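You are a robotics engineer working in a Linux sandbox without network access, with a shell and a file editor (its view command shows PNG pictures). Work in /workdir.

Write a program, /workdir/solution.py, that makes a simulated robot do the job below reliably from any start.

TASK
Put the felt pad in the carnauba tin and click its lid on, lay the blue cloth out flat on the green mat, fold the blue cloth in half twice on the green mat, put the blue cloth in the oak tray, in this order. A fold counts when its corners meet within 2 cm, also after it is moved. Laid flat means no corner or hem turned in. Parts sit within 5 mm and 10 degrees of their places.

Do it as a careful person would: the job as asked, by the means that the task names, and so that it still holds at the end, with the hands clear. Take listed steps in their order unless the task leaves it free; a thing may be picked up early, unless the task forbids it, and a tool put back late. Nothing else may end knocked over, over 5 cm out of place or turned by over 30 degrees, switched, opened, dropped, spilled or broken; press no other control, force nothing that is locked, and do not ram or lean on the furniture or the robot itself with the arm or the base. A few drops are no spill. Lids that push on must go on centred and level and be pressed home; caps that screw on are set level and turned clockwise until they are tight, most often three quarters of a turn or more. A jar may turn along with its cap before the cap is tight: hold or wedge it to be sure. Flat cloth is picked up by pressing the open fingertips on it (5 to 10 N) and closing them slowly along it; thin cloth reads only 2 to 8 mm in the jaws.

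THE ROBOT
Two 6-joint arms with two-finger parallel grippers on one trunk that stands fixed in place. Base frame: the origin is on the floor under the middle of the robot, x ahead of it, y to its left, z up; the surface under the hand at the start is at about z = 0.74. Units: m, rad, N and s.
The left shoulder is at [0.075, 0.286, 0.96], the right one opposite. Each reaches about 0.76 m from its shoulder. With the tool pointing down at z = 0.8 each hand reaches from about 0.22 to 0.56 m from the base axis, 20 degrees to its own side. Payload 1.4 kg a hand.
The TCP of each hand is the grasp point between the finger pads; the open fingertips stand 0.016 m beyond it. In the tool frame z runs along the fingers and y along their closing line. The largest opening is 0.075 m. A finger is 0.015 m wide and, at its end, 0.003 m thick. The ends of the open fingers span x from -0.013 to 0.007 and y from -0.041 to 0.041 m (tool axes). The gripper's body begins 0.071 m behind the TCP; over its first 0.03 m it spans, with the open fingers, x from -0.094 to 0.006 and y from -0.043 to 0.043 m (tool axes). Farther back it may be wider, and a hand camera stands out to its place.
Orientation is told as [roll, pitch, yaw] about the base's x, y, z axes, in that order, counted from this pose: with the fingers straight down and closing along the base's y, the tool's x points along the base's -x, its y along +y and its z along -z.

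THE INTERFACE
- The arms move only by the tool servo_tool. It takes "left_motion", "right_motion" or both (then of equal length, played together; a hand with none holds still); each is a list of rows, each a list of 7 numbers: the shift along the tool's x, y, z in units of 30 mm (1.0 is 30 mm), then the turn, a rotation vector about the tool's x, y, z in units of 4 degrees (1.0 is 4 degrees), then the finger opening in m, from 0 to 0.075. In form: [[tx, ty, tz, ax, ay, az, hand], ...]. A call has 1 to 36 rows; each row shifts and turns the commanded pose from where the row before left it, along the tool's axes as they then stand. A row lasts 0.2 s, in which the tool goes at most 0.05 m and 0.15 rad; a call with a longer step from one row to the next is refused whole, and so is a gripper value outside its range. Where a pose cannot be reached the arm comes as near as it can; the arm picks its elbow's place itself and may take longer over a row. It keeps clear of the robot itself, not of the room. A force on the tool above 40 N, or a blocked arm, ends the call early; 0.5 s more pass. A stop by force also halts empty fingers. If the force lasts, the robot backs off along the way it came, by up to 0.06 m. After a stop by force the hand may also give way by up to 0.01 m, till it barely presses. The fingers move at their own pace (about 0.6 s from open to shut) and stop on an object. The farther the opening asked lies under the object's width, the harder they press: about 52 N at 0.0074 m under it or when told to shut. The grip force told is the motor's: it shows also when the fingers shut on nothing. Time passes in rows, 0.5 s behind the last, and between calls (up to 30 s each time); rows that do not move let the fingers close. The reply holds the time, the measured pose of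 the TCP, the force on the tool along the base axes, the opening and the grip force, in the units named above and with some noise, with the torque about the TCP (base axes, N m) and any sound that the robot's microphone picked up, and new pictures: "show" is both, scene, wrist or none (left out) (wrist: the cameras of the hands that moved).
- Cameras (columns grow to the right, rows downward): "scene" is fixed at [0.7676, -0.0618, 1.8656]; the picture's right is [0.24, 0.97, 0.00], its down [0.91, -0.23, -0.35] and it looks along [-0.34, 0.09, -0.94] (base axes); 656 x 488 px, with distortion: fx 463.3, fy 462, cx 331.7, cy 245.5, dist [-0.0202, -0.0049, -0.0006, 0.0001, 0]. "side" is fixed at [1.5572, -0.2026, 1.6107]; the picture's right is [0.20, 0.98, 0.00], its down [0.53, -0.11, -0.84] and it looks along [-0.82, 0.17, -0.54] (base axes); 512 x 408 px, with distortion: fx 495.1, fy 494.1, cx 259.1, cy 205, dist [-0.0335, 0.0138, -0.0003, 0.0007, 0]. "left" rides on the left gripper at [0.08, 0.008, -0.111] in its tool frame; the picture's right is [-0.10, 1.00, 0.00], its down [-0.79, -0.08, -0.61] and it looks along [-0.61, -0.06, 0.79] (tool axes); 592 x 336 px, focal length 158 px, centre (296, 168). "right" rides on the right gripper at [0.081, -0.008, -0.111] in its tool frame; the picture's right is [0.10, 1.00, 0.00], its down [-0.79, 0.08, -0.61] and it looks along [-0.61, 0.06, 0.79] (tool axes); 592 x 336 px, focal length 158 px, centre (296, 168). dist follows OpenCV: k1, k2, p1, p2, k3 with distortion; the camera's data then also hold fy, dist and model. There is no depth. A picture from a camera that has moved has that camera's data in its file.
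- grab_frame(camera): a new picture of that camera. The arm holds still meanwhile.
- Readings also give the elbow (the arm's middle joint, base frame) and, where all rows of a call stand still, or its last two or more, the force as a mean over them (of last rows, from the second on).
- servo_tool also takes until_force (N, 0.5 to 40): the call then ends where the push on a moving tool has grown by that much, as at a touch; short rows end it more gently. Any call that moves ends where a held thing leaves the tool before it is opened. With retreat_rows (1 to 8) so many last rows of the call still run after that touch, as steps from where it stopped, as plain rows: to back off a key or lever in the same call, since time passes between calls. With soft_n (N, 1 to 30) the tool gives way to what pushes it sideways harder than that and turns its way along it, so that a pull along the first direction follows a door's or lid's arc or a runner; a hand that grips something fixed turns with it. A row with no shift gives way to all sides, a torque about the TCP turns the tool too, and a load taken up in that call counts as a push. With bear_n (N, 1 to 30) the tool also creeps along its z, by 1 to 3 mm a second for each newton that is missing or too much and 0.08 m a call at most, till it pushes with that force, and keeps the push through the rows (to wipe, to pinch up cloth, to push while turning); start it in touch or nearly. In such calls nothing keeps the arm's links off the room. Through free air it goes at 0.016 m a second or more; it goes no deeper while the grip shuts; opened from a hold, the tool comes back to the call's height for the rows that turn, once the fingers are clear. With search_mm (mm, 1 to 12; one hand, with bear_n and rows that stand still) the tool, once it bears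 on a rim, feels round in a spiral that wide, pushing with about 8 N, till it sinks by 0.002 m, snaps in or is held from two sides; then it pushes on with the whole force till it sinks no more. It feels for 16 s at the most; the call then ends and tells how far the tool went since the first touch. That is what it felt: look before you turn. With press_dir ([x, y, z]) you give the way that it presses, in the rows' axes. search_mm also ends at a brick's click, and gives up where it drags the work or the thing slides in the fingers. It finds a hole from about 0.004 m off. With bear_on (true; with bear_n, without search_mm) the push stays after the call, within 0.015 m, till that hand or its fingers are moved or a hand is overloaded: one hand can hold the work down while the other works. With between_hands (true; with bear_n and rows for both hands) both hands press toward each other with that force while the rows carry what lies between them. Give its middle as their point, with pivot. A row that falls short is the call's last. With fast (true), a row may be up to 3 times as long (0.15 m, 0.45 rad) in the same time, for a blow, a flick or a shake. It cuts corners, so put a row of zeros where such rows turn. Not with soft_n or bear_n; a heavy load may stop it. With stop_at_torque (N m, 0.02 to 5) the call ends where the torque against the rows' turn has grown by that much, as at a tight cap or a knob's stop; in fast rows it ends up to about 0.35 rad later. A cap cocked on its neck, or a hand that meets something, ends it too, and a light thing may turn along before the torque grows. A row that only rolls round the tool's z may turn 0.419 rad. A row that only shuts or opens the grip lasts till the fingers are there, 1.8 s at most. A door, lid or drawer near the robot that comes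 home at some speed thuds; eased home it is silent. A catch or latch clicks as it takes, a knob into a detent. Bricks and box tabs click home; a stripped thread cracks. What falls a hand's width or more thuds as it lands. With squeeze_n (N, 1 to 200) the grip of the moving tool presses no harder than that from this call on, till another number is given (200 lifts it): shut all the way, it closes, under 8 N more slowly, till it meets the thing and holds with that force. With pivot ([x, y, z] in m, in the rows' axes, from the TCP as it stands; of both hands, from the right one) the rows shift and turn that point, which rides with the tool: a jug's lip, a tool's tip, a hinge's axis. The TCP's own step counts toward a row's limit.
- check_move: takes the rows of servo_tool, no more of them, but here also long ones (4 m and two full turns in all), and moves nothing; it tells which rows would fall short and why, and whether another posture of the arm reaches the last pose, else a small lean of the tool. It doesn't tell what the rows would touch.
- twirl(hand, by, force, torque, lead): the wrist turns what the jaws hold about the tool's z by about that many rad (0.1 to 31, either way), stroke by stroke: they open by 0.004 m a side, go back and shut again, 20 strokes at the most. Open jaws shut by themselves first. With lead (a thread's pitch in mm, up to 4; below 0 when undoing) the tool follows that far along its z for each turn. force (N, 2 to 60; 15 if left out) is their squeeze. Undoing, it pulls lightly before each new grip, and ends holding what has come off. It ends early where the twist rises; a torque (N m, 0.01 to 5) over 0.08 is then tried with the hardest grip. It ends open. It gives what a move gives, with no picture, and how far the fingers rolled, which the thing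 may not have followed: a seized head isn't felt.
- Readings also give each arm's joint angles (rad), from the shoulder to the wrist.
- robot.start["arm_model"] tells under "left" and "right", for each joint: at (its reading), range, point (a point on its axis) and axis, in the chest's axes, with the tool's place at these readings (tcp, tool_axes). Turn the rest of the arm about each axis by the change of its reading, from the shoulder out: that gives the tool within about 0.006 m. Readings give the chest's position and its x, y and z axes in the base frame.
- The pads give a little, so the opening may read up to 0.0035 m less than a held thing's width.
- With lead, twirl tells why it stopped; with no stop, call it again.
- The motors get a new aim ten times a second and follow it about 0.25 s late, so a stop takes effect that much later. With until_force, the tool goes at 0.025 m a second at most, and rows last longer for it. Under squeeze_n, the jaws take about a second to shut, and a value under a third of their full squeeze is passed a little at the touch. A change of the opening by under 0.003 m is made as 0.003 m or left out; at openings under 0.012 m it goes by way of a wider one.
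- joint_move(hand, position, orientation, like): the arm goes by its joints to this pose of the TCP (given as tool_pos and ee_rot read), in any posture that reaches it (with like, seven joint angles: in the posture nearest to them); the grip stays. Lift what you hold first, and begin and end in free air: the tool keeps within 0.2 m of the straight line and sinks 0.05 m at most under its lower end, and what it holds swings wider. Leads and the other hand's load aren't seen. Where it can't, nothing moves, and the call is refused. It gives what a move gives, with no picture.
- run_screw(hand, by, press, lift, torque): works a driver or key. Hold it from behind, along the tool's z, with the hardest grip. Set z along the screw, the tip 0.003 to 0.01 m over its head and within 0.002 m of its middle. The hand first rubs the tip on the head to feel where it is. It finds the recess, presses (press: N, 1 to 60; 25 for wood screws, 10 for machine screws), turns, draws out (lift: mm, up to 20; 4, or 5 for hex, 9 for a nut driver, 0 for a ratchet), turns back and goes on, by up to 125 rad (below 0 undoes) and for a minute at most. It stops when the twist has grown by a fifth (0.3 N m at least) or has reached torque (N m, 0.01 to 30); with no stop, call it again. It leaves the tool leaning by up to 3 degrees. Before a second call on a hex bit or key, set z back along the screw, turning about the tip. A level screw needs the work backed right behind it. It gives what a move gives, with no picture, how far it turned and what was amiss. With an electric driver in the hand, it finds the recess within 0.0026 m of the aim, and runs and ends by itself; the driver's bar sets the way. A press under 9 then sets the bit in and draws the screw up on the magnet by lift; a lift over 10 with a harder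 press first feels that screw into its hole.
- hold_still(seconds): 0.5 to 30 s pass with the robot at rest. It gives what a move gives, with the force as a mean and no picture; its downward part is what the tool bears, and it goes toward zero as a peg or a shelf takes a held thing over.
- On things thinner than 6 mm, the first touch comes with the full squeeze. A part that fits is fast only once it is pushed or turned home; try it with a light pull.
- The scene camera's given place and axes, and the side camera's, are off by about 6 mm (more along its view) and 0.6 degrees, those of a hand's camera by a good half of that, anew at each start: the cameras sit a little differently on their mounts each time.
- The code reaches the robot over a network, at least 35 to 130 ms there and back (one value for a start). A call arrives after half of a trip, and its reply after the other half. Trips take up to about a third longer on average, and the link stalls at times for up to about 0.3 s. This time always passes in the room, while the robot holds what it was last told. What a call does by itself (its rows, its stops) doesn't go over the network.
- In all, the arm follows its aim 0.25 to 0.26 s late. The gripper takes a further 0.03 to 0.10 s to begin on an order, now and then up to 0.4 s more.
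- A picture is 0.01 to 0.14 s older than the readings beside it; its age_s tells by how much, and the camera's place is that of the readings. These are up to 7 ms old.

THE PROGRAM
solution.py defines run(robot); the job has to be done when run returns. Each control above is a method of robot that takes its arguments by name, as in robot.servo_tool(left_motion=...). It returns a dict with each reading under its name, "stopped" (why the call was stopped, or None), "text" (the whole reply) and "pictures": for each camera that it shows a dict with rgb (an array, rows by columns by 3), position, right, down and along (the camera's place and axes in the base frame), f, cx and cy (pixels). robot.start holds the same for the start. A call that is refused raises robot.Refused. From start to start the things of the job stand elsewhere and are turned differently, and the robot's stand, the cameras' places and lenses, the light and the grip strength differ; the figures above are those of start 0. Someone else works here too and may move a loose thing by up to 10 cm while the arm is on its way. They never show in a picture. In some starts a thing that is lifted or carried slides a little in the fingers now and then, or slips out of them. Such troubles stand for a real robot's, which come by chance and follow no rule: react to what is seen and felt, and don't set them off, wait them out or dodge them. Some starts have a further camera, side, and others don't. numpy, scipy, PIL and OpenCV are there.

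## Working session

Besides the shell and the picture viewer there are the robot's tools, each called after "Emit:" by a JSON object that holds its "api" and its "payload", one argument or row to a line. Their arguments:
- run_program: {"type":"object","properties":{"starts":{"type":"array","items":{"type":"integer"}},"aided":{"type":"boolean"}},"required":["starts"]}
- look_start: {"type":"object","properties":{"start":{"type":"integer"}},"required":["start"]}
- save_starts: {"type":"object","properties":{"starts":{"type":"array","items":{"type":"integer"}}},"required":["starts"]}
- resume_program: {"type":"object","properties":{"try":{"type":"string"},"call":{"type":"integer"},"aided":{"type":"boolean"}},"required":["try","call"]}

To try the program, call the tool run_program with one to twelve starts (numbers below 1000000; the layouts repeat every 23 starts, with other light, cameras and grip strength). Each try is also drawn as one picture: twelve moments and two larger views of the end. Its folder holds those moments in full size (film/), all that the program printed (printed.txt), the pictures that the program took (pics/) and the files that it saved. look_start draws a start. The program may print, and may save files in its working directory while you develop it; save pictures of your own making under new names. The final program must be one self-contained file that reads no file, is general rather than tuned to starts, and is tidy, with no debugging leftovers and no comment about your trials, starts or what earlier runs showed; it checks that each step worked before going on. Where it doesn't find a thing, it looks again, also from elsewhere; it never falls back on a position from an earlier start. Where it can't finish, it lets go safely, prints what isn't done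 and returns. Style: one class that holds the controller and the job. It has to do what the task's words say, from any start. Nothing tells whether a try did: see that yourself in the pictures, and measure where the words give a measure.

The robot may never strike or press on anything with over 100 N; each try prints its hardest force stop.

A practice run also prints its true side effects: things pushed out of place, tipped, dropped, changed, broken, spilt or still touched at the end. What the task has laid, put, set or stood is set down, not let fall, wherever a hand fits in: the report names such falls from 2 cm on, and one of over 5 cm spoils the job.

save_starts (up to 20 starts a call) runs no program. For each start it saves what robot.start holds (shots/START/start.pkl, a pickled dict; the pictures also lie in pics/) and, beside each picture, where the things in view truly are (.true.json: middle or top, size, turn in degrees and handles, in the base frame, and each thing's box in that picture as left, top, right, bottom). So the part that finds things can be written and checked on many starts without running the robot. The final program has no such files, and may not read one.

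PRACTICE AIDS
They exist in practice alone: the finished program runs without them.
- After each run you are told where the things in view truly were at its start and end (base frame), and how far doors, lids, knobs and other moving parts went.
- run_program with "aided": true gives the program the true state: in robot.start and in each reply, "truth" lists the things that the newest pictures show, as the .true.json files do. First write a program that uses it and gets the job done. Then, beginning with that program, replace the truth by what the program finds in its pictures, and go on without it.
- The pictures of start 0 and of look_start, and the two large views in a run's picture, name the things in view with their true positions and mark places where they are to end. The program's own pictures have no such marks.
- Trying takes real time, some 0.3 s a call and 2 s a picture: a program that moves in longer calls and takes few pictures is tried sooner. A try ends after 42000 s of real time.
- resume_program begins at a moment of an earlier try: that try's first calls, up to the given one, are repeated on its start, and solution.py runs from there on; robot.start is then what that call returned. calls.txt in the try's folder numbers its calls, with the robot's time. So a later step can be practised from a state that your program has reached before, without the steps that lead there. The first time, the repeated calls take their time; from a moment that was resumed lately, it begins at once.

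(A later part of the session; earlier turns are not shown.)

```bash
cd /workdir && cat src/70_cloth.py
```

```text
    # ------------------------------------------------------------ handling cloth

    def see_cloth(self):
        self.park()
        self.scene = self.look("scene")
        return cloth_outline(self.scene, self.mat)

    def sweep(self, *stations, **options):
        """Takes hands through stations, each of which gives every hand's pose."""
        return self.move({hand: [station[hand] for station in stations] for hand in stations[0]}, **options)

    def grip_at(self, hand, tip, inset=INSET, lean=0.1):
        """The pose on the bench that closes as nearly across a tip of the cloth as the arm allows, or None."""
        point = at_height(tip.place + inset * tip.inward, TABLE)
        facing = outward(hand, point)
        twist = wrapped(bearing(tip.inward) - facing, np.pi) if tip.yaw is None else wrapped(tip.yaw - facing)
        for share in np.linspace(1, 0, 21):
            pose = self.reaching(hand, point, lean, facing + share * twist)
            if pose is not None:
                return pose
        return None

    def arms_clear(self, goals):
        motions = {hand + "_motion": [row_between(self.aim[hand], self.as_read(hand, pose), PINCH)]
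                   for hand, pose in goals.items()}
        return "other arm" not in self.robot.check_move(**motions)["text"]

    def hover(self, grips, opening):
        """Brings the hands, from outside, to just above their grips; tells whether they got there."""
        middle = np.mean([pose[:3, 3] for pose in grips.values()], axis=0)
        apart = {hand: shifted(pose, 0.05 * UP + (0.12 - min(length(pose[:3, 3] - middle), 0.12))
                               * unit(pose[:3, 3] - middle)) for hand, pose in grips.items()}
        there = all(length(self.tip(hand) - pose[:3, 3]) < 0.04 for hand, pose in grips.items())
        if not (there or self.travel(apart, opening=opening, height=TABLE + 0.08)):
            return False
        self.sweep(raised(grips, 0.019), opening=opening)
        self.settle(raised(grips, 0.016), within=0.002, tries=2)
        self.grips.update(grips)
        return True

    def shut_slowly(self, *hands):
        self.sweep(dict.fromkeys(hands), opening=0.0, rows=int(self.opening[hands[0]] / 0.0059), squeeze_n=200)

    def nip(self, grips, lift=0.02):
        """Presses the open fingers on the cloth, closes them along it and lifts the tuck."""
        down = raised(grips, -0.001)
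        self.sweep(down, {hand: pushing(hand, pose, -self.force * UP) for hand, pose in down.items()}, rows=2)
        self.shut_slowly(*grips)
        self.sweep(down, raised(grips, lift), rows=2)

    force = 4

    def pinch(self, tips, inset=INSET, opening=PINCH, lean=0.1):
        """Pinches the cloth up at each hand's tip, deeper and wider where that fails; tells whether all hold."""
        for more in (0.0, 0.005, 0.012):
            grips = {hand: self.grip_at(hand, tip, inset + more, lean) for hand, tip in tips.items()
                     if not (more and self.holding(hand))}
            if not grips or any(pose is None for pose in grips.values()):
                break
            if self.hover(grips, min(opening + 2 * more, WIDE_PINCH)):
                self.nip(grips)
        return self.holding(*tips)

    def holding(self, *hands):
        return all(0.0008 < self.width(hand) < 0.025 for hand in hands)

    def let_go(self, *hands, opening=PINCH):
        self.sweep(dict.fromkeys(hands), opening=opening)
        self.sweep({hand: shifted(self.aimed(hand), 0.02 * UP - 0.03 * self.aimed(hand)[:3, 2]) for hand in hands},
                   speed=0.12)

    def carry(self, stations, speed=0.2):
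        """Takes hands smoothly through stations, as nearly as they reach; tells whether all still hold."""
        steps = []
        for first, second in zip([{hand: self.aimed(hand) for hand in stations[0]}] + stations, stations):
            count = max(rows_between(first[hand], second[hand], 0.95 * speed) for hand in first)
            steps += [{hand: self.nearest_to(hand, blend(first[hand], second[hand], (row + 1) / count))
                       for hand in first} for row in range(count)]
        return self.sweep(*steps, speed=speed, calm=True) and self.holding(*stations[0])

    def lined_up(self, middle, angle, gap, height, tilt=0.0):
        """A station for both hands on such a line, set against it as at the pinch, then tilted about it."""
        change = angle - line_between(self.grips)[1]
        return {hand: placed(tilted(turned(self.grips[hand], change), angle - np.pi / 2, tilt),
                             at_height(middle + side * gap / 2 * heading(angle), TABLE + height))
                for hand, side in SIDE.items()}

    def hoist(self, middle, gap, height):
        """Lifts what both hands hold until it hangs, and brings them abreast."""
        first_middle, first_angle, _ = line_between(self.grips)
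        return self.carry([self.lined_up(first_middle + moved * (middle - first_middle),
                                         first_angle + swung * (np.pi / 2 - first_angle), gap, height)
                           for moved, swung in ((0.4, 0.0), (0.7, 0.5), (1.0, 1.0))])

    def stretch(self):
        """Draws the hands apart until the cloth between them is taut; tells how far apart that is."""
        for _ in range(10):
            self.sweep({hand: shifted(self.aimed(hand), [0, 0.015 * side, 0]) for hand, side in SIDE.items()}, rows=2)
            gap = self.tip("left")[1] - self.tip("right")[1]
            if self.aimed("left")[1, 3] - self.aimed("right")[1, 3] - gap > 0.014 or not self.holding(*SIDE):
                break
        return gap

    def hang_out(self, tip, inset=INSET, opening=PINCH):
        """Lifts the cloth by one tip and draws it out on the bench, so that its farthest corner trails."""
        x, y = self.spot[0] - 0.02, max(self.mat[1] - 0.09, -0.15)
        if self.pinch({"left": tip}, inset, opening):
            way = [(max(y, tip.place[1] - 0.2), 0.47), (y, 0.47), (y + 0.08, 0.4), (y + 0.4, 0.06), (y + 0.48, 0.01)]
            self.carry([{"left": leaning([x, across, TABLE + height], -0.6, 0.1)} for across, height in way])
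        self.let_go("left")

    def lay_out(self, tips, middle, trail):
        """Lifts the cloth by two tips, stretches it and lays it down about the middle, trailing along x so."""
        end = middle - trail * (CLOTH / 2 - 0.016)
        way = [(np.clip(end + rest * trail, [0.25, -1], [0.72, 1]), height) for rest, height in laying(0.9 * CLOTH)]
        if self.pinch(tips):
            gap = line_between(self.grips)[2] - 0.035
            if self.hoist(way[0][0], gap, way[0][1]):
                gap = self.stretch() - 0.006
            self.carry([self.lined_up(place, np.pi / 2, gap, height) for place, height in way], 0.16)
        self.let_go(*SIDE)

    def best_pair(self, outline, released):
        """The two tips most like neighbouring corners that the hands can take, and how unlike they are."""
        def flaws(left, right):
            bulge = aside(left.place, right.place, outline)
            return (abs(length(left.place - right.place) - CLOTH) + min(bulge.max(), -bulge.min())
                    + 0.01 * (bulge.mean() < 0)
                    + sum(0.04 * abs(tip.angle - np.pi / 2)
                          + 0.03 * any(length(tip.place - place) < 0.06 for place in released)
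                          for tip in (left, right)))

        for left, right in sorted(permutations(tips_of(outline), 2), key=lambda pair: flaws(*pair)):
            hem = left.place - right.place
            if abs(bearing(hem) - np.pi / 2) < 1.1 and 0.18 < length(hem) < 1.12 * CLOTH:
                grips = {"left": self.grip_at("left", left), "right": self.grip_at("right", right)}
                if all(pose is not None for pose in grips.values()) and self.arms_clear(grips):
                    return {"left": left, "right": right}, flaws(left, right)
        return None, np.inf

    def smooth(self, corners, left=3, right=0):
        """Presses on the two near corners and strokes them outward."""
        tips = {"left": corner_tip(corners, left), "right": corner_tip(corners, right)}
        grips = {hand: self.grip_at(hand, tip) for hand, tip in tips.items()}
        if all(pose is not None for pose in grips.values()) and self.travel(raised(grips, 0.02), opening=0.0):
            self.settle(raised(grips, 0.02), within=0.003, tries=1)
            out = {hand: at_height(-tip.inward, 0) for hand, tip in tips.items()}
            self.sweep(grips, {hand: pushing(hand, pose, -4 * UP) for hand, pose in grips.items()},
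                       {hand: pushing(hand, shifted(pose, 0.015 * out[hand]), 2 * out[hand] - 4 * UP)
                        for hand, pose in grips.items()}, rows=3)
            self.sweep(raised({hand: self.pose(hand) for hand in SIDE}, 0.04))

    def flatten(self):
        """Lays the cloth out again and again, by the best corners that show, until it lies flat on the mat."""
        outline, released, tries = self.see_cloth(), [], 0
        for attempt in range(16):
            pair, flaws = self.best_pair(outline, released)
            if flaws > 0.2 or tries == 5 or (attempt == 0 and spread_of(outline) < 0.55):
                tips = [tip for tip in tips_of(outline) if self.grip_at("left", tip) is not None]
                self.hang_out(max(tips, key=lambda tip: length(tip.place - outline.mean(axis=0))))
                outline, released, tries = self.see_cloth(), [], 0
                continue
            side = np.sign(aside(pair["left"].place, pair["right"].place, outline).mean())
            last = side > 0 and flaws < 0.1 and spread_of(outline) > 0.55
            print("LAY", round(flaws, 3), side, last)
            self.lay_out(pair, self.spot if last else np.array([self.spot[0], max(0, self.mat[1] + 0.08)]), np.array([side, 0]))
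            released, tries = [self.tip(hand)[:2] for hand in SIDE], tries + 1
            outline = self.see_cloth()
            if last and misshape(outline, (CLOTH, CLOTH)) < 0.016:
                self.smooth(four_corners(outline)[0])
                outline = self.see_cloth()
                if misshape(outline, (CLOTH, CLOTH)) < 0.009:
                    return four_corners(outline)[0]
            elif misshape(outline, (CLOTH, CLOTH)) < 0.016:
                released = []
        raise RuntimeError("the cloth would not lie flat")

    def lay_halves(self, middle):
        """Lifts the fold line, so that the halves hang together, and lays them down about the middle."""
        way = [(middle + [rest - CLOTH / 4 + 0.02, 0], max(height, 0.012)) for rest, height in laying(CLOTH / 2 - 0.01)]
        if self.holding(*SIDE):
            gap = line_between(self.grips)[2]
            self.mark("two")
            self.hoist(way[0][0], gap, way[0][1])
            self.mark("hang")
            self.carry([self.lined_up(place, np.pi / 2, gap, height, 0.7) for place, height in way], 0.12)
        self.let_go(*SIDE, opening=0.024)

    def mark(self, tag):
        pass

    def fold_once(self, corners):
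        self.pinch(halving_line(self.scene, corners), 0.012, WIDE_PINCH)
        self.lay_halves(np.array([max(0.44, self.mat[0] - 0.11), self.spot[1]]))

    def fold_again(self, corners, lift=0.05, inset=(0.028, 0.008), clasp=0.004):
        """Raises the middle of the first fold into a tent, so that the other hand can take both hems."""
        tips = halving_line(self.scene, corners)
        grips = {hand: self.grip_at(hand, tips[hand], inset, 0.45) for hand, inset in zip(SIDE, inset)}
        if all(pose is not None for pose in grips.values()) and self.hover(grips, WIDE_PINCH):
            self.mark("over")
            if lift:
                self.nip({"right": grips["right"]}, lift)
                self.mark("one")
                self.go("left", shifted(grips["left"], clasp * UP), rows=2)
                self.shut_slowly("left")
            else:
                self.nip(grips)
            self.sweep(raised(grips, 0.025), rows=2)
        self.lay_halves(np.array([max(0.44, self.mat[0] - 0.11), corners[:, 1].mean()]))

    def swivel(self, corners, goal):
        """Presses on two opposite corners of the halved cloth and turns it on the mat, till its fold lies on the right."""
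        middle, angle = corners.mean(axis=0), np.pi / 2 - bearing(corners[1:3].mean(axis=0) - corners.mean(axis=0))
        tips = {"left": corner_tip(corners, 2), "right": corner_tip(corners, 0)}
        stations, pressed = [], []
        for part in np.linspace(0, 1, 21):
            frame = np.r_[middle + part * (goal - middle), part * angle]
            points = {hand: from_frame(frame, tip.place + 0.045 * tip.inward - middle) for hand, tip in tips.items()}
            stations.append({hand: self.nearest_to(hand, leaning(at_height(point, TABLE + 0.003),
                                                                 frame[2] - 0.8 - 0.5 * SIDE[hand], 0.0))
                             for hand, point in points.items()})
            pressed.append({hand: pushing(hand, pose, at_height(unit(points[hand] - frame[:2]), -6))
                            for hand, pose in stations[-1].items()})
        self.travel(raised(stations[0], 0.025), opening=0.0)
        self.sweep(stations[0], pressed[0], rows=2)
        self.sweep(*pressed, speed=0.1)
        self.sweep(stations[-1], raised(stations[-1], 0.04))
        self.park("left")

    def steer(self, places, angle):
        """Presses the open fingers on the folded cloth and slides it through the places, turning it on the first leg."""
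        places = np.concatenate([np.linspace(first, second, 16) for first, second in zip(places, places[1:])])
        yaw = (outward("right", places[0]) + outward("right", places[-1]) - angle) / 2
        poses = [self.reaching("right", at_height(place, level_at(self.tray, place) + 0.006),
                               yaw=yaw + angle * min(step / 15, 1)) for step, place in enumerate(places)]
        if all(pose is not None for pose in poses) and self.travel({"right": shifted(poses[0], 0.025 * UP)}, opening=OPEN):
            self.go("right", poses[0], pushing("right", poses[0], -4 * UP), rows=2)
            self.go("right", *(pushing("right", pose, -4 * UP) for pose in poses), speed=0.1, rest=1)
            self.go("right", shifted(self.pose("right"), 0.04 * UP))

    def tow(self, corners, inset=0.02, opening=0.042, high=0.044, twist=np.pi / 2):
        """Draws the folded cloth by its closed corner, low over a corner of the tray, into the well."""
        tip = corner_tip(corners, 0)
        facing = outward("right", (tip.place + self.tray[:2]) / 2)
        tip = tip._replace(yaw=facing + wrapped(bearing(tip.inward) + twist - facing, np.pi))
        if self.pinch({"right": tip}, inset, opening, 0.0):
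            grip, back = self.grips["right"], heading(self.tray[2] + self.entry)
            way = [(grip[:2, 3] - 0.015 * back, high), (self.tray[:2] + 0.05 * back, high),
                   (self.tray[:2] - 0.03 * back, 0.035), (self.tray[:2] - 0.085 * back, 0.018)]
            self.mark("towed")
            self.carry([{"right": placed(grip, at_height(place, TABLE + height))} for place, height in way], 0.08)
            self.mark("towed")
        self.let_go("right", opening=0.024)

    def see_square(self, closed):
        """Corners of the folded cloth, beginning with the closed one, which lies at about this bearing."""
        corners = four_corners(self.see_cloth())[0]
        return np.roll(corners, -np.argmax(corners @ heading(closed)), axis=0)

    def line_up(self, corners):
        way = self.tray[2] + self.entry
        start = self.tray[:2] + RUN_UP * heading(way)
        for _ in range(3):
            middle, angle = corners.mean(axis=0), wrapped(way - bearing(corners[2] - corners[0]))
            if abs(angle) < 0.08 and length(middle - start) < 0.015:
                break
            self.steer([middle, [start[0], max(middle[1], start[1])], start], angle)
            corners = self.see_square(way + np.pi)
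        return corners
```

```bash
cd /workdir && cat src/20_geom.py src/30_vision.py
```

```text
# ---------------------------------------------------------------- geometry

def turn(axis, angle):
    """Rotation about the x, y or z axis."""
    i, j = {"x": (1, 2), "y": (2, 0), "z": (0, 1)}[axis]
    matrix = np.eye(3)
    matrix[i, i] = matrix[j, j] = np.cos(angle)
    matrix[j, i], matrix[i, j] = np.sin(angle), -np.sin(angle)
    return matrix


def pose_of(point, axes):
    pose = np.eye(4)
    pose[:3, :3], pose[:3, 3] = axes, point
    return pose


def nudge(values):
    """The pose made by a shift and a rotation vector."""
    return pose_of(values[:3], cv2.Rodrigues(np.array(values[3:6], float))[0])


def placed(pose, point):
    return pose_of(point, pose[:3, :3])


def shifted(pose, shift):
    return placed(pose, pose[:3, 3] + shift)


def raised(poses, height):
    return {hand: shifted(pose, height * UP) for hand, pose in poses.items()}


def yaw_of(pose):
    """The heading of a tool, counted as if it were swung upright."""
    axes = pose[:3, :3] @ FINGERS_DOWN
    return np.arctan2(axes[1, 0] - axes[0, 1], axes[0, 0] + axes[1, 1])


def carried(pose, points):
    return np.asarray(points) @ pose[:3, :3].T + pose[:3, 3]


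def turn_between(first, second):
    return Rotation.from_matrix(first[:3, :3].T @ second[:3, :3]).as_rotvec()


def blend(first, second, part):
    axes = first[:3, :3] @ cv2.Rodrigues(turn_between(first, second) * part)[0]
    return pose_of(first[:3, 3] * (1 - part) + second[:3, 3] * part, axes)


def at_height(points, height):
    points = np.asarray(points, float)[..., :2]
    return np.concatenate([points, np.full(points.shape[:-1] + (1,), height)], axis=-1)


def length(vectors):
    return np.linalg.norm(vectors, axis=-1)


def unit(vectors):
    return vectors / (length(vectors)[..., None] + 1e-12)


def heading(angle):
    return np.stack([np.cos(angle), np.sin(angle)], axis=-1)


def bearing(vector):
    return np.arctan2(vector[..., 1], vector[..., 0])


def wrapped(angle, period=2 * np.pi):
    return (angle + period / 2) % period - period / 2


def from_frame(frame, points):
    """Points told in a frame (x, y, yaw) on the table, as places on the table."""
    return np.asarray(points) @ turn("z", frame[2])[:2, :2].T + frame[:2]


def into_frame(frame, points):
    return (np.asarray(points)[..., :2] - frame[:2]) @ turn("z", frame[2])[:2, :2]


def rectangle(frame, size):
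    """Corners in the order near right, far right, far left, near left (at yaw 0)."""
    return from_frame(frame, np.array([[-1, -1], [1, -1], [1, 1], [-1, 1]]) * np.asarray(size) / 2)


def line_between(poses):
    """The middle, bearing and length of the line from the right hand's pose to the left's."""
    left, right = (poses[hand][:2, 3] for hand in SIDE)
    return (left + right) / 2, bearing(left - right), length(left - right)


def sides_of(corners):
    return zip(corners, np.roll(corners, -1, axis=0))


def aside(first, second, points):
    """How far points lie to the left of the line from first to second."""
    return (points - first) @ heading(bearing(second - first) + np.pi / 2)


# ---------------------------------------------------------------- arms

def shoulder(hand):
    return np.array([0.06, 0.3 * SIDE[hand], 0.96])


def arm_pose(hand, joints):
    side = SIDE[hand]
    slopes = np.array([joints[1], joints[1] + joints[2] - ELBOW_SET, joints[1:4].sum()])
    links = np.array([UPPER_ARM, FOREARM, WRIST])
    swing = turn("z", -side * joints[0])
    wrist = swing @ [0.02 + links @ np.sin(slopes), 0, links @ np.cos(slopes)]
    axes = (swing @ turn("y", slopes[2] - np.pi) @ turn("x", side * (joints[4] - np.pi / 2))
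            @ turn("z", side * joints[5]) @ FINGERS_DOWN)
    return pose_of(shoulder(hand) + wrist + axes @ TIP_FROM_WRIST, axes)


def arm_joints(hand, pose):
    side = SIDE[hand]
    wrist = carried(pose, -TIP_FROM_WRIST) - shoulder(hand)
    swing = bearing(wrist)
    axes = turn("z", -swing) @ pose[:3, :3] @ FINGERS_DOWN
    lean = -np.arctan2(axes[0, 2], axes[2, 2])
    tilt = -np.arcsin(np.clip(axes[1, 2], -1, 1))
    roll = np.arctan2(axes[1, 0], axes[1, 1])
    out = length(wrist[:2]) - 0.02 - WRIST * np.sin(lean)
    up = wrist[2] + WRIST * np.cos(lean)
    cosine = (out ** 2 + up ** 2 - UPPER_ARM ** 2 - FOREARM ** 2) / (2 * UPPER_ARM * FOREARM)
    bend = np.arccos(np.clip(cosine, -1, 1))
    lift = np.arctan2(out, up) - np.arctan2(FOREARM * np.sin(bend), UPPER_ARM + FOREARM * np.cos(bend))
    elbow = bend + ELBOW_SET
    return np.array([-side * swing, lift, elbow, np.pi - lean - lift - elbow,
                     np.pi / 2 + side * tilt, side * roll])


def reaches(hand, pose):
    joints = arm_joints(hand, pose)
    return bool((joints > JOINTS_LOW).all() and (joints < JOINTS_HIGH).all())


def within_limits(hand, pose):
    return arm_pose(hand, np.clip(arm_joints(hand, pose), JOINTS_LOW - JOINTS_SPARE, JOINTS_HIGH + JOINTS_SPARE))


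def has_room(pose):
    """Whether a hand and its camera keep clear of the bench and of the robot's chest."""
    (x, y, z), camera = pose[:3, 3], carried(pose, HAND_CAMERA)
    off_chest = z > 0.9 or min(abs(y), abs(camera[1])) > 0.48 or (x > 0.235 and camera[0] > 0.183)
    return off_chest and camera[2] > TABLE + 0.03


def true_pose(hand, joints, errors):
    """Where the hand is when its joints read so."""
    wrist_load = 1.3 * np.sin(joints[1:4].sum())
    elbow_load = wrist_load + 5 * np.sin(joints[1] + joints[2] - ELBOW_SET)
    shoulder_load = elbow_load + 8 * np.sin(joints[1])
    sag = [0, errors[6] * shoulder_load, errors[7] * elbow_load,
           errors[8] * wrist_load + errors[9] * np.tanh(10 * wrist_load), 0, 0]
    pose = shifted(arm_pose(hand, joints + errors[:6] + sag), -shoulder(hand))
    return shifted(nudge(errors[10:16]) @ pose, shoulder(hand))


def pushing(hand, pose, force):
    """The aim at which the soft joints bear on the fingertips with this force, and with no other."""
    joints = arm_joints(hand, pose)
    levers = [(arm_pose(hand, joints + 1e-4 * step) - arm_pose(hand, joints))[:3, 3] / 1e-4 for step in np.eye(6)]
    return arm_pose(hand, joints + np.array(levers) @ force / JOINT_STIFFNESS)


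def row_between(first, second, opening):
    """The row of servo_tool that leads from one pose to the next."""
    tcp = [0, 0, -TIP_BEYOND_TCP]
    shift = (carried(second, tcp) - carried(first, tcp)) @ first[:3, :3]
    return np.r_[shift / ROW_SHIFT, turn_between(first, second) / ROW_TURN, np.clip(opening, 0, OPEN)].tolist()


def rows_between(first, second, speed):
    return 1 + int(max(length(second[:3, 3] - first[:3, 3]) / (speed * ROW_TIME),
                       length(turn_between(first, second)) / 0.14))


def calmed(track):
    """A track of (pose, opening) averaged over one swing of the hanging cloth, so that it sets off none."""
    track = track[:1] + track + track[-1:] * 2
    points = ndimage.uniform_filter1d([pose[:3, 3] for pose, _ in track], 5, axis=0, mode="nearest")
    return [(placed(pose, point), opening) for (pose, opening), point in zip(track, points)]


def outward(hand, point):
    return bearing(np.asarray(point)[:2] - shoulder(hand)[:2])


def leaning(point, yaw, lean):
    """Fingertips level with each other, leaning from straight down toward the heading yaw."""
    return pose_of(point, turn("z", yaw) @ turn("y", -lean) @ FINGERS_DOWN)


def turned(pose, angle):
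    return pose_of(pose[:3, 3], turn("z", angle) @ pose[:3, :3])


def tilted(pose, toward, angle):
    return pose_of(pose[:3, 3], turn("z", toward) @ turn("y", -angle) @ turn("z", -toward) @ pose[:3, :3])


# ---------------------------------------------------------------- pictures

def camera_pose(picture):
    axes = np.array([picture["right"], picture["down"], picture["along"]]).T
    return pose_of(picture["position"], Rotation.from_matrix(axes).as_matrix())


def distorted(view, flat):
    k1, k2, p1, p2, k3 = view["dist"]
    x, y = flat[..., 0], flat[..., 1]
    r2 = x * x + y * y
    scale = 1 + r2 * (k1 + r2 * (k2 + r2 * k3))
    return np.stack([x * scale + 2 * p1 * x * y + p2 * (r2 + 2 * x * x),
                     y * scale + 2 * p2 * x * y + p1 * (r2 + 2 * y * y)], axis=-1)


def project(view, points):
    local = carried(np.linalg.inv(view["pose"]), points)
    flat = local[..., :2] / np.maximum(local[..., 2:], 1e-3)
    return (distorted(view, flat) if view["dist"].any() else flat) * view["focal"] + view["centre"]


def sight_lines(view, pixels):
    """Rays through the pixels, in the camera's axes."""
    seen = (np.asarray(pixels, float) - view["centre"]) / view["focal"]
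    flat = seen.copy()
    for _ in range(4 if view["dist"].any() else 0):
        flat += seen - distorted(view, flat)
    return at_height(flat, 1.0)


def on_plane(view, pixels, height):
    rays = sight_lines(view, pixels) @ view["pose"][:3, :3].T
    origin = view["pose"][:3, 3]
    return (origin + rays * (height - origin[2]) / np.minimum(rays[..., 2:], -1e-3))[..., :2]


def sample(image, pixels):
    """The image at a 2-D array of pixel places; NaN outside of it."""
    return cv2.remap(image.astype(np.float32), pixels.astype(np.float32), None, cv2.INTER_LINEAR,
                     borderMode=cv2.BORDER_CONSTANT, borderValue=(np.nan,) * 4)


def grid(middle, reach, step):
    """A square of places on the table; its rows run with x, its columns with y."""
    line = np.arange(-reach, reach + step / 2, step)
    return np.stack(np.meshgrid(line, line, indexing="ij"), axis=-1) + np.asarray(middle)[:2]


def pixel_grid(view):
    return np.moveaxis(np.indices(view["rgb"].shape[:2])[::-1], 0, -1)


def chroma(rgb):
    """Logarithms of red and of blue against green."""
    logs = np.log(cv2.GaussianBlur(rgb, (0, 0), 0.7) + 6)
    return logs[..., ::2] - logs[..., 1:2]


def disc(radius):
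    return cv2.getStructuringElement(cv2.MORPH_ELLIPSE, (2 * int(radius) + 1,) * 2)


def morph(mask, operation, radius):
    return cv2.morphologyEx(mask.astype(np.uint8), operation, disc(radius)) > 0


def largest_patch(mask):
    labels, count = ndimage.label(mask)
    return labels == 1 + np.bincount(labels.ravel())[1:].argmax() if count else mask


def outlines(mask):
    found = cv2.findContours(mask.astype(np.uint8), cv2.RETR_EXTERNAL, cv2.CHAIN_APPROX_NONE)[0]
    return [line[:, 0].astype(float) for line in sorted(found, key=len, reverse=True)]


def over_bench(view):
    places = on_plane(view, pixel_grid(view), TABLE)
    return (abs(places[..., 0] - 0.52) < 0.36) & (abs(places[..., 1] + 0.08) < 0.55)


def mat_tint(view, mat):
    """The mat's colour in this camera, found as what is greener than the bench; None if unseen."""
    colours, light, bench = chroma(view["rgb"]), view["rgb"].min(axis=2), over_bench(view)
    if bench.sum() < 2000:
        return None
    white = np.median(colours[bench & (light >= np.percentile(light[bench], 85))], axis=0)
    green = bench & (colours < white - 0.05).all(axis=2) & (light > 40)
    if mat is not None:
        green &= abs(into_frame(mat, on_plane(view, pixel_grid(view), TABLE))).max(axis=2) < MAT / 2
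    return np.median(colours[green], axis=0) if green.sum() > 2500 else None


def mat_edge(view):
    """Pixels, to a fraction, where the mat borders on the bare bench."""
    green = (length(view["colour"]) < 0.09) & over_bench(view) & (view["grey"] > 40)
    steps = np.arange(-4, 4.01, 0.25)
    found = [np.empty((0, 2))]
    for line in outlines(morph(green, cv2.MORPH_OPEN, 2)):
        if len(line) < 60:
            break
        normal = unit(np.roll(line, -4, axis=0) - np.roll(line, 4, axis=0))[:, ::-1] * [-1, 1]
        across = line[:, None] + steps[:, None] * normal[:, None]
        grey, beyond = sample(view["grey"], across), sample(view["colour"], across)[:, -3]
        dark, bright = grey[:, :5].mean(axis=1), grey[:, -6:].mean(axis=1)
        good = (bright > 1.2 * dark) & (beyond > 0.03).all(axis=1) & np.isfinite(grey).all(axis=1)
        rise = (grey[good] - dark[good, None]) / (bright - dark)[good, None]
        offset = steps[-1] + 0.125 - 0.25 * np.clip(2 * rise - 0.5, 0, 1).sum(axis=1)
        found.append(line[good] + offset[:, None] * normal[good])
    found = np.concatenate(found)
    return found[::max(1, len(found) // 70)]


def off_mat_edge(pose, rays, mat):
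    """By what angle each ray of a camera passes the nearest edge of the mat."""
    corners = carried(np.linalg.inv(pose), at_height(rectangle(mat, MAT), TABLE))
    normals = np.cross(corners, np.roll(corners, -1, axis=0))
    misses = rays @ (normals / length(normals[:, :2])[:, None]).T
    return misses[np.arange(len(rays)), abs(misses).argmin(axis=1)]


def find_mat(view):
    """The mat's frame; None unless enough of its edge shows."""
    edge = on_plane(view, mat_edge(view), TABLE)
    if len(edge) < 40:
        return None
    bounds = np.percentile(edge, [4, 96], axis=0)

    def misfit(frame):
        return abs(into_frame(frame, edge)).max(axis=1) - MAT / 2

    fits = [least_squares(misfit, [*middle, yaw], loss="cauchy", f_scale=0.004)
            for middle in (bounds[0] + MAT / 2, bounds[1] - MAT / 2) for yaw in (-0.4, 0, 0.4)]
    best = min(fits, key=lambda fit: fit.cost)
    return np.r_[best.x[:2], wrapped(best.x[2], np.pi / 2)] if np.median(abs(best.fun)) < 0.006 else None


def gripper_shape(views, expected):
    """The open gripper's pixels in its own camera, and those of its two fingertips."""
    grey = np.percentile([view["grey"] for view in views], 70, axis=0)
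    tips = []
    for column, row in expected.astype(int):
        patch = cv2.resize(grey[row - 16:row + 25, column - 20:column + 21], None, fx=4, fy=4,
                           interpolation=cv2.INTER_CUBIC)
        dark, bright = np.percentile(patch[-20:], 10), np.median(patch[:50])
        rows, columns = np.nonzero(largest_patch(patch < (dark + bright) / 2))
        end = np.array([columns[rows < rows.min() + 6].mean() + 0.5, rows.min()])
        tips.append(end / 4 - 0.5 + [column - 20, row - 16])
    body = largest_patch(morph(grey < 0.6 * dark + 0.4 * bright, cv2.MORPH_OPEN, 1))
    return morph(ndimage.binary_fill_holes(body), cv2.MORPH_DILATE, 4), np.array(tips)
```

```bash
cd /workdir && cat src/40_tray_vision.py src/42_cloth_vision.py; cat dev/harness.py dev/full.py dev/batch_full.py; cat solution.py
```

```text
# ---------------------------------------------------------------- the tray and its things in pictures

def from_above(view, name, places, height):
    """A channel of the picture at places of one height; NaN where they do not show."""
    pixels = project(view, at_height(places, height))
    values = sample(view[name], pixels)
    values[sample(view["blind"], pixels) > 0] = np.nan
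    return values


def matched(image, pattern):
    return cv2.filter2D(image.astype(np.float32), -1, pattern.astype(np.float32), borderType=cv2.BORDER_CONSTANT)


def edge_votes(view, places, height, patterns):
    """For each pattern (weights, bearings of its normals) and place, how well edges of the picture run along it."""
    logs = np.log(from_above(view, "rgb", places, height) + 10)
    slope = np.nan_to_num(cv2.Sobel(logs, -1, 0, 1, ksize=5) + 1j * cv2.Sobel(logs, -1, 1, 0, ksize=5))
    edges = (slope ** 2).sum(axis=2) / ((abs(slope) ** 2).sum(axis=2) + 100)
    return np.array([(matched(edges.real, weights * np.cos(2 * normals))
                      + matched(edges.imag, weights * np.sin(2 * normals))) / weights.sum()
                     for weights, normals in patterns])


def beyond_tray(tray, places):
    """How far places lie outside of the tray."""
    along, across = np.moveaxis(into_frame(tray, places), -1, 0)
    return np.max([along - TRAY_LEDGE, -along - TRAY_OUTER, abs(across) - TRAY_OUTER], axis=0)


def level_at(tray, place):
    """The height of what a small thing stands on there."""
    if beyond_tray(tray, place) > 0:
        return TABLE
    return LEDGE_TOP if into_frame(tray, place)[0] > TRAY_OUTER else TRAY_FLOOR


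def find_tray(view, mat):
    """The tray's frame (the middle of its well, heading for its ledge); None unless most of it shows."""
    places, offset = grid(mat[:2] - [0, 0.15], 0.6, 0.004), (TRAY_LEDGE - TRAY_OUTER) / 2
    colour = from_above(view, "blue", places, LEDGE_TOP)
    wood = (colour < WOOD) & (into_frame(mat, places)[..., 0] > -MAT / 2 - 0.04)
    gaps = ndimage.label(~morph(wood, cv2.MORPH_CLOSE, 2))[0]
    wood = morph((gaps == 0) | (np.bincount(gaps.ravel()) < 3000)[gaps], cv2.MORPH_OPEN, 3)
    votes, yaws, scores = np.where(wood, 0.5, -0.5) * np.isfinite(colour), np.radians(np.arange(0, 180, 6)), []
    for yaw in yaws:
        beyond = beyond_tray(np.r_[-offset * heading(yaw), yaw], grid([0, 0], 0.24, 0.004))
        inside, around = beyond < -0.004, abs(beyond - 0.02) < 0.014
        scores.append(matched(votes, inside / inside.sum() - around / around.sum()))
    if np.max(scores) < 0.6:
        return None
    best, row, column = np.unravel_index(np.argmax(scores), np.shape(scores))
    middle, yaws = places[row, column], yaws[best] + np.radians(np.arange(-7, 8))
    places, offsets, toward = grid(middle, 0.24, 0.002), grid([0, 0], 0.17, 0.002), view["pose"][:2, 3] - middle

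    def square(yaw, size, facing):
        normals = yaw + np.round((bearing(offsets) - yaw) / (np.pi / 2)) * np.pi / 2
        weights = np.exp(-((length(offsets) * np.cos(bearing(offsets) - normals) - size) / 0.002) ** 2)
        return weights * (facing * heading(normals) @ toward >= 0), normals

    scores = sum(edge_votes(view, places, height, (square(yaw, size, facing) for yaw in yaws)) / (1 + abs(facing))
                 for height, size, facing in ((TRAY_TOP, TRAY_INNER, 0), (TRAY_TOP, TRAY_OUTER, 0),
                                              (TRAY_FLOOR, TRAY_INNER, -1), (TABLE, TRAY_OUTER, 1)))
    scores *= abs(length(places - middle) - offset) < 0.03
    best, row, column = np.unravel_index(scores.argmax(), scores.shape)
    well = places[row, column]
    return np.r_[well, yaws[best] - np.pi * ((middle - well) @ heading(yaws[best]) < 0)]


def find_round(view, thing, near, reach, level, *looks):
    """The middle of a round thing that stands near a place and whose top has one of these looks, or None."""
    places, offsets = grid(near, reach + 0.04, 0.001), grid([0, 0], 0.032, 0.001)
    rim = np.exp(-((length(offsets) - thing.radius) / 0.001) ** 2)
    foot = rim * (offsets @ (view["pose"][:2, 3] - near[:2]) > 0)
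    scores = (edge_votes(view, places, level + thing.height, [(rim, bearing(offsets))])
              + 0.4 * edge_votes(view, places, level, [(foot, bearing(offsets))]))[0]
    peaks = (scores == ndimage.maximum_filter(scores, 41)) & (scores > 0.42) & (length(places - near[:2]) < reach)
    for row, column in np.argwhere(peaks)[np.argsort(-scores[peaks])]:
        patch = np.s_[row - 2:row + 3, column - 2:column + 3]
        weights = np.maximum(scores[patch] - 0.9 * scores[row, column], 0)
        middle = np.tensordot(weights, places[patch]) / weights.sum()
        if look_of(view, middle, level + thing.height) in looks:
            return middle
    return None


def look_of(view, middle, height):
    """What a round top shows: wax (or wood), felt or metal; None if it is hidden."""
    rings = middle + np.array([0.004, 0.008, 0.012, 0.036, 0.042])[:, None, None] * heading(np.arange(0, 6.28, 0.2))
    colour, grey = (np.ma.masked_invalid(from_above(view, name, rings, height)) for name in ("blue", "grey"))
    colour, light = np.ma.median(colour[:3]), np.ma.median(grey[:3]) / np.ma.median(grey[3:])
    if grey[:3].count() < 30 or colour > BLUE:
        return None
    return "wax" if colour < -0.38 else "felt" if colour > -0.09 and light < 0.88 else "metal"


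# ---------------------------------------------------------------- the cloth in pictures

def cloth_outline(view, mat):
    """Places 2 mm apart round the cloth, anticlockwise; None if it does not show."""
    places = grid(mat[:2] + [0.0, 0.05], 0.6, 0.002)
    blue = (from_above(view, "blue", places, TABLE + 0.003) > BLUE) & (into_frame(mat, places)[..., 0] > -MAT / 2 - 0.05)
    mask = largest_patch(morph(morph(blue, cv2.MORPH_OPEN, 1), cv2.MORPH_CLOSE, 5))
    if mask.sum() < 1000:
        return None
    line = ndimage.gaussian_filter1d(outlines(mask)[0], 1.5, axis=0, mode="wrap")
    line = places[0, 0] + 0.002 * line[:, ::-1]
    along = np.cumsum(length(line - np.roll(line, 1, axis=0)))
    steps = np.arange(0, along[-1], 0.002)
    return np.stack([np.interp(steps, along, part, period=along[-1]) for part in line.T], axis=-1)


def spread_of(outline):
    """The share of the cloth's area that its outline covers."""
    return cv2.contourArea(outline.astype(np.float32)) / CLOTH ** 2


def tips_of(outline):
    """Where the outline juts out: place, inner angle and the way inward."""
    ahead = unit(np.roll(outline, -20, axis=0) - np.roll(outline, -4, axis=0))
    behind = unit(np.roll(outline, 20, axis=0) - np.roll(outline, 4, axis=0))
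    angles = (bearing(behind) - bearing(ahead)) % (2 * np.pi)
    chords = length(np.roll(outline, -14, axis=0) - np.roll(outline, 14, axis=0))
    sharpest = (chords == ndimage.minimum_filter1d(chords, 21, mode="wrap")) & (angles < 2.6)
    return [Tip(outline[index], angles[index], heading(bearing(ahead[index]) + angles[index] / 2))
            for index in np.flatnonzero(sharpest)]


def four_corners(outline):
    """Corners of the four straight sides that fit the outline, and how far it strays from them."""
    box = cv2.boxPoints(cv2.minAreaRect(outline.astype(np.float32) * 1000)) / 1000
    corners = box[np.argsort(bearing(box - box.mean(axis=0)))].astype(float)
    corners = np.roll(corners, -np.argmax([unit(second - first)[0] for first, second in sides_of(corners)]), axis=0)
    for _ in range(3):
        gaps = abs(np.array([aside(first, second, outline) for first, second in sides_of(corners)]))
        lines = []
        for side in range(4):
            points = outline[gaps.argmin(axis=0) == side].astype(np.float32) * 1000
            if len(points) < 10:
                return corners, CLOTH
            dx, dy, x, y = cv2.fitLine(points, cv2.DIST_L1, 0, 0.01, 0.01).ravel()
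            lines.append([dy, -dx, (dx * y - dy * x) / 1000])
        crossings = np.cross(np.roll(lines, 1, axis=0), lines)
        if abs(crossings[:, 2]).min() < 0.5:
            return corners, CLOTH
        corners = (crossings[:, :2] / crossings[:, 2:]).astype(float)
    return corners, max(gaps.min(axis=0).max(), 0.7 * length(outline[:, None] - corners).min(axis=0).max())


def corner_tip(corners, index):
    ways = unit(corners[[index - 1, (index + 1) % 4]] - corners[index])
    return Tip(corners[index], np.pi / 2, unit(ways.sum(axis=0)))


def side_middle(view, first, second):
    """The middle of a side of the cloth: at the woven stripe next to halfway, where one shows."""
    middle, along = (first + second) / 2, unit(second - first)
    steps, depths = np.arange(-0.024, 0.0241, 0.001), np.linspace(0.008, 0.03, 12)
    places = middle + steps[:, None, None] * along + depths[:, None] * heading(bearing(along) + np.pi / 2)
    light = sample(view["rgb"][..., 0], project(view, at_height(places, TABLE + 0.004))).mean(axis=1)
    light = ndimage.gaussian_filter1d(light, 2)
    return middle + steps[light.argmax()] * along * (light.max() > 1.15 * np.median(light))


def halving_line(view, corners):
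    """A tip for each hand at the middles of the left and right sides, such that the hands face each other."""
    right, left = side_middle(view, *corners[:2]), side_middle(view, *corners[2:])
    across = unit(right - left)
    return {"left": Tip(left, np.pi, across, bearing(across)), "right": Tip(right, np.pi, -across, bearing(-across))}


def misshape(outline, size):
    """How far an outline is from a rectangle of this size along x and y."""
    corners, stray = four_corners(outline)
    sides = length(np.roll(corners, -1, axis=0) - corners)
    return max(stray, abs(sides - np.tile(size, 2)).max() / 2)


def laying(drop):
    """Distances from the end, and heights, at which to lay down cloth that hangs so far, and draw it taut."""
    return (drop + 0.07, drop + 0.04), (drop + 0.045, drop - 0.015), (0.1, 0.04), (0.0, 0.005)


import sys, os, time, pickle, copy, traceback, shutil, re
sys.path[:0]=['/workdir','/workdir/dev']
import job
from job import *
np.set_printoptions(precision=3,suppress=True,linewidth=220)
class Spy:
    def __init__(s,robot): s.r=robot; s.start=robot.start; s.Refused=robot.Refused; s.n=0; s.truth={}; s.take(robot.start); s.job=None; s.states={}; s.t=robot.start.get('time_s',0)
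    def take(s,r):
        for t in r.get('truth') or []: s.truth[t['name']+(' floor' if t['name']=='oak tray' and 'top' in t else '')]=t
    def __getattr__(s,name):
        def f(**kw):
            if s.job: s.states[s.n]={k:(v if k=='gripper' else copy.deepcopy(v)) for k,v in s.job.__dict__.items() if k not in('robot','views','scene')}
            t=time.time(); r=getattr(s.r,name)(**kw); s.n+=1; s.take(r)
            if name in('servo_tool','joint_move'):
                j=s.job; j.note(r); who=[f.name for f in traceback.extract_stack()[:-1] if f.name not in('play','move','go','travel')][-1]
                extra=[l for l in r['text'].split('\n') if 'reach' in l or not re.match(r'(left|right)[_ ]|time_s|chest|stopped in',l)]
                print(f"#{s.n} t{r['time_s']:.0f}+{r['time_s']-s.t:.1f} {who}",*[f"{h[0]}{j.tip(h)} F{np.round(r[h+'_wrist_force']).astype(int)} w{r[h+'_gripper_width']*1000:.1f} g{r[h+'_grasp_force']:.0f}" for h in SIDE if h+'_motion' in kw or kw.get('hand')==h],(r['stopped'] or '')[:75],*extra)
                s.t=r['time_s']
            return r
        return f
class Dev(Job):
    def __init__(s,robot,state=None):
        spy=Spy(robot); s.views=[]
        if state is None: super().__init__(spy)
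        else: s.__dict__.update(state); s.robot=spy
        spy.job=s
    def look(s,camera,tag=None):
        v=super().look(camera); tag=tag or traceback.extract_stack()[-2].name
        name=f'v/{s.robot.n:03d}_{camera}_{tag}.png'; os.makedirs('v',exist_ok=True); cv2.imwrite(name,v['rgb'][:,:,::-1].astype(np.uint8))
        s.views.append(dict({k:x for k,x in v.items() if k not in('rgb','grey','colour','blue')},name=name,n=s.robot.n,camera=camera,tag=tag,tint=s.tint[camera],truth=copy.deepcopy(s.robot.truth),mat=s.mat,tray=s.tray,hands={h:s.pose(h) for h in SIDE},widths={h:s.width(h) for h in SIDE}))
        return v
    def snap(s,tag,*cams):
        for c in cams:
            try: s.look(c,tag)
            except s.robot.Refused: pass
        if 'blue cloth' in s.robot.truth: print('   ',tag,s.corners().round(3).tolist(),s.robot.truth['blue cloth'].get('lies_open'),s.robot.truth['blue cloth']['top_z'])
    def w(s,p): return to_world(s.mat,s.robot.truth,p)
    def corners(s): return s.w(s.robot.truth['blue cloth']['own_corners'])
    def true(s,name): return s.w(s.robot.truth[name]['centre'])
    def fit_arm(s,hand,views):
        t=time.process_time(); r=super().fit_arm(hand,views); print('fit',hand,'px',r,'cpu %.1f'%(time.process_time()-t),((s.errors[hand]-USUAL_ERRORS)/ERROR_SPREAD).round(1)); return r
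def to_world(mat,truth,p):
    p=np.array(p,float); m=truth['green mat']['top']; p[...,:2]=from_frame(mat,p[...,:2]-m[:2]); return p
def start_no(): return int(re.search(r'start(\d+)',os.getcwd()).group(1))
def drive(robot,fn,resume=None,cls=Dev):
    out=sys.stdout; sys.stdout=open('log.txt','w',buffering=1); shutil.copy('/workdir/job.py','job_used.py'); t=time.time()
    j=cls(robot,state_at(*resume) if resume else None); msg=None
    if resume: j.robot.n=resume[1]
    try: msg=fn(j)
    except Exception as e: traceback.print_exc(file=sys.stdout); msg='EXC '+repr(e)
    finally:
        j.robot.states[j.robot.n]={k:v for k,v in j.__dict__.items() if k not in('robot','views','scene')}
        pickle.dump(j.views,open('views.pkl','wb')); pickle.dump(j.robot.states,open('states.pkl','wb')); print('RESULT',msg); sys.stdout=out
    print(msg or '','real %.0f cpu %.0f'%(time.time()-t,time.process_time()))
def views(run,pick=lambda v:True):
    for v in pickle.load(open(f'/workdir/runs/{run}/views.pkl','rb')):
        if not pick(v): continue
        v['rgb']=cv2.imread(f'/workdir/runs/{run}/'+v['name'])[:,:,::-1].astype(np.float32); v['grey']=v['rgb'].mean(2)
        v['colour']=chroma(v['rgb'])-(v['tint'] if v['tint'] is not None else (-.15,-.22)); v['blue']=v['colour'][...,1]-v['colour'][...,0]
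        yield v
def top(v,middle,reach,step=0.001,z=TABLE):
    return np.nan_to_num(sample(v['rgb'],project(v,at_height(grid(middle,reach,step),z))))[:,:,::-1].astype(np.uint8).copy()
def offline(run,n):
    j=Job.__new__(Job); j.__dict__.update(state_at(run,n)); return j
def state_at(run,n):
    S=pickle.load(open(f'/workdir/runs/{run}/states.pkl','rb')); return dict(dict(grips={}),**S[n])|dict(aim=S[n-1]['aim'],opening=S[n-1]['opening'])
from harness import *
def run_no(): return int(os.path.basename(os.getcwd())[:3])
def S(x): return str((np.asarray(x)*1000).round().astype(int).tolist()).replace(' ','')
class Lab(Dev):
    def mark(s,tag):
        s.look('left' if tag!='towed' else 'right',tag)
        if tag=='two': s.look('right',tag); print('OFF w',*['%.1f'%(s.width(h)*1000) for h in SIDE])
        if tag=='hang': print('OFF drop',S(np.mean([s.tip(h)[2] for h in SIDE])-s.corners()[:,2]))
        if tag=='towed': t=s.corners(); print('OFF w%.1f %.0f'%(s.width('right')*1000,length(t[:,None]-t).max()*1000))
    def half(s,tag):
        o=s.see_cloth(); s.views[-1]['tag']=tag; t=s.corners(); D=length(t[:,None]-t)
        pr=sorted([(a,b) if t[a,2]>t[b,2] else (b,a) for a in range(4) for b in range(a) if D[a,b]<.12],key=lambda p:-t[p[0],1])
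        print('OFF',tag,'#%d'%s.robot.n,S([t[a]-t[b] for a,b in pr])); return four_corners(o)[0],(max(D[a,b] for a,b in pr) if len(pr)==2 else 1)
    def square(s,tag,c):
        s.views[-1]['tag']=tag; t=s.corners(); t=t[np.argsort(t[:,2])]; f=np.r_[t.mean(0)[:2],bearing(c[2]-c[0])-np.pi/4]; d=length(t[:,None]-t).max()
        print('OFF',tag,'#%d'%s.robot.n,S(np.c_[into_frame(f,t),t[:,2]-t[0,2]]),'=%.0f'%(d*1000)); return d
    def begin(s):
        s.calibrate(); s.spot=np.clip([.44,0],s.mat[:2]-.035,s.mat[:2]+.03); s.see_tray(s.mat[:2]-[0,.33]); s.home=s.tray
    def small(s):
        s.put_pad_in_tin(); print('OFF pad t%d'%s.robot.t,S(s.true('felt pad')-s.true('carnauba wax tin')))
        s.put_lid_on(); print('OFF t%d'%s.robot.t,S(s.true('carnauba tin lid')-s.true('carnauba wax tin')))
import sys; sys.path.insert(0,'/workdir/dev')
from full import *
def exp(j):
    j.begin()
    try: j.small()
    except RuntimeError as e: print('OFF',e)
    j.slide_tray(j.plan_bench(),.015)
    for k in range(2):
        c=j.flatten(); print('OFF NL flat t%d #%d'%(j.robot.t,j.robot.n),j.robot.truth['blue cloth']['lies_open'])
        j.fold_once(c); c,d=j.half('f1')
        if d<.03:
            j.swivel(c,np.array([j.spot[0],np.clip(0,j.mat[1]-.1,j.mat[1]+.1)])); c,d=j.half('sw')
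            j.fold_again(c,*([(0,(.018,.018)),()][k])); c=j.see_square(-2.36); d=j.square('f2',c)
        if k==0: j.hang_out(corner_tip(c,2),.04,.028)
    if d<.05:
        c=j.line_up(c); j.square('up',c); print('OFF entry',round(np.degrees(j.entry))); j.tow(c); c=j.see_square(j.tray[2]+j.entry+np.pi); j.square('in',c)
        j.slide_tray(j.home[:2],.012); c=j.see_square(j.tray[2]+j.entry+np.pi); j.square('home',c)
def run(robot): drive(robot,exp,cls=Lab)
import sys; sys.path.insert(0,'/workdir/dev')
from full import *
def exp(j):
    j.begin()
    try: j.small()
    except RuntimeError as e: print('OFF',e)
    g=j.plan_bench(); print('OFF entry',round(np.degrees(j.entry)),round(np.degrees(wrapped(j.entry+j.tray[2]))),S(g-j.tray[:2])); j.slide_tray(g,.015); print('OFF',S(j.tray-np.r_[g,j.home[2]]),j.views[-1]['camera'],S(j.w(j.robot.truth['oak tray floor']['top'])[:2]-j.tray[:2]))
    j.slide_tray(j.home[:2],.012); print('OFF',S(j.tray-j.home))
def run(robot): drive(robot,exp,cls=Lab)
```

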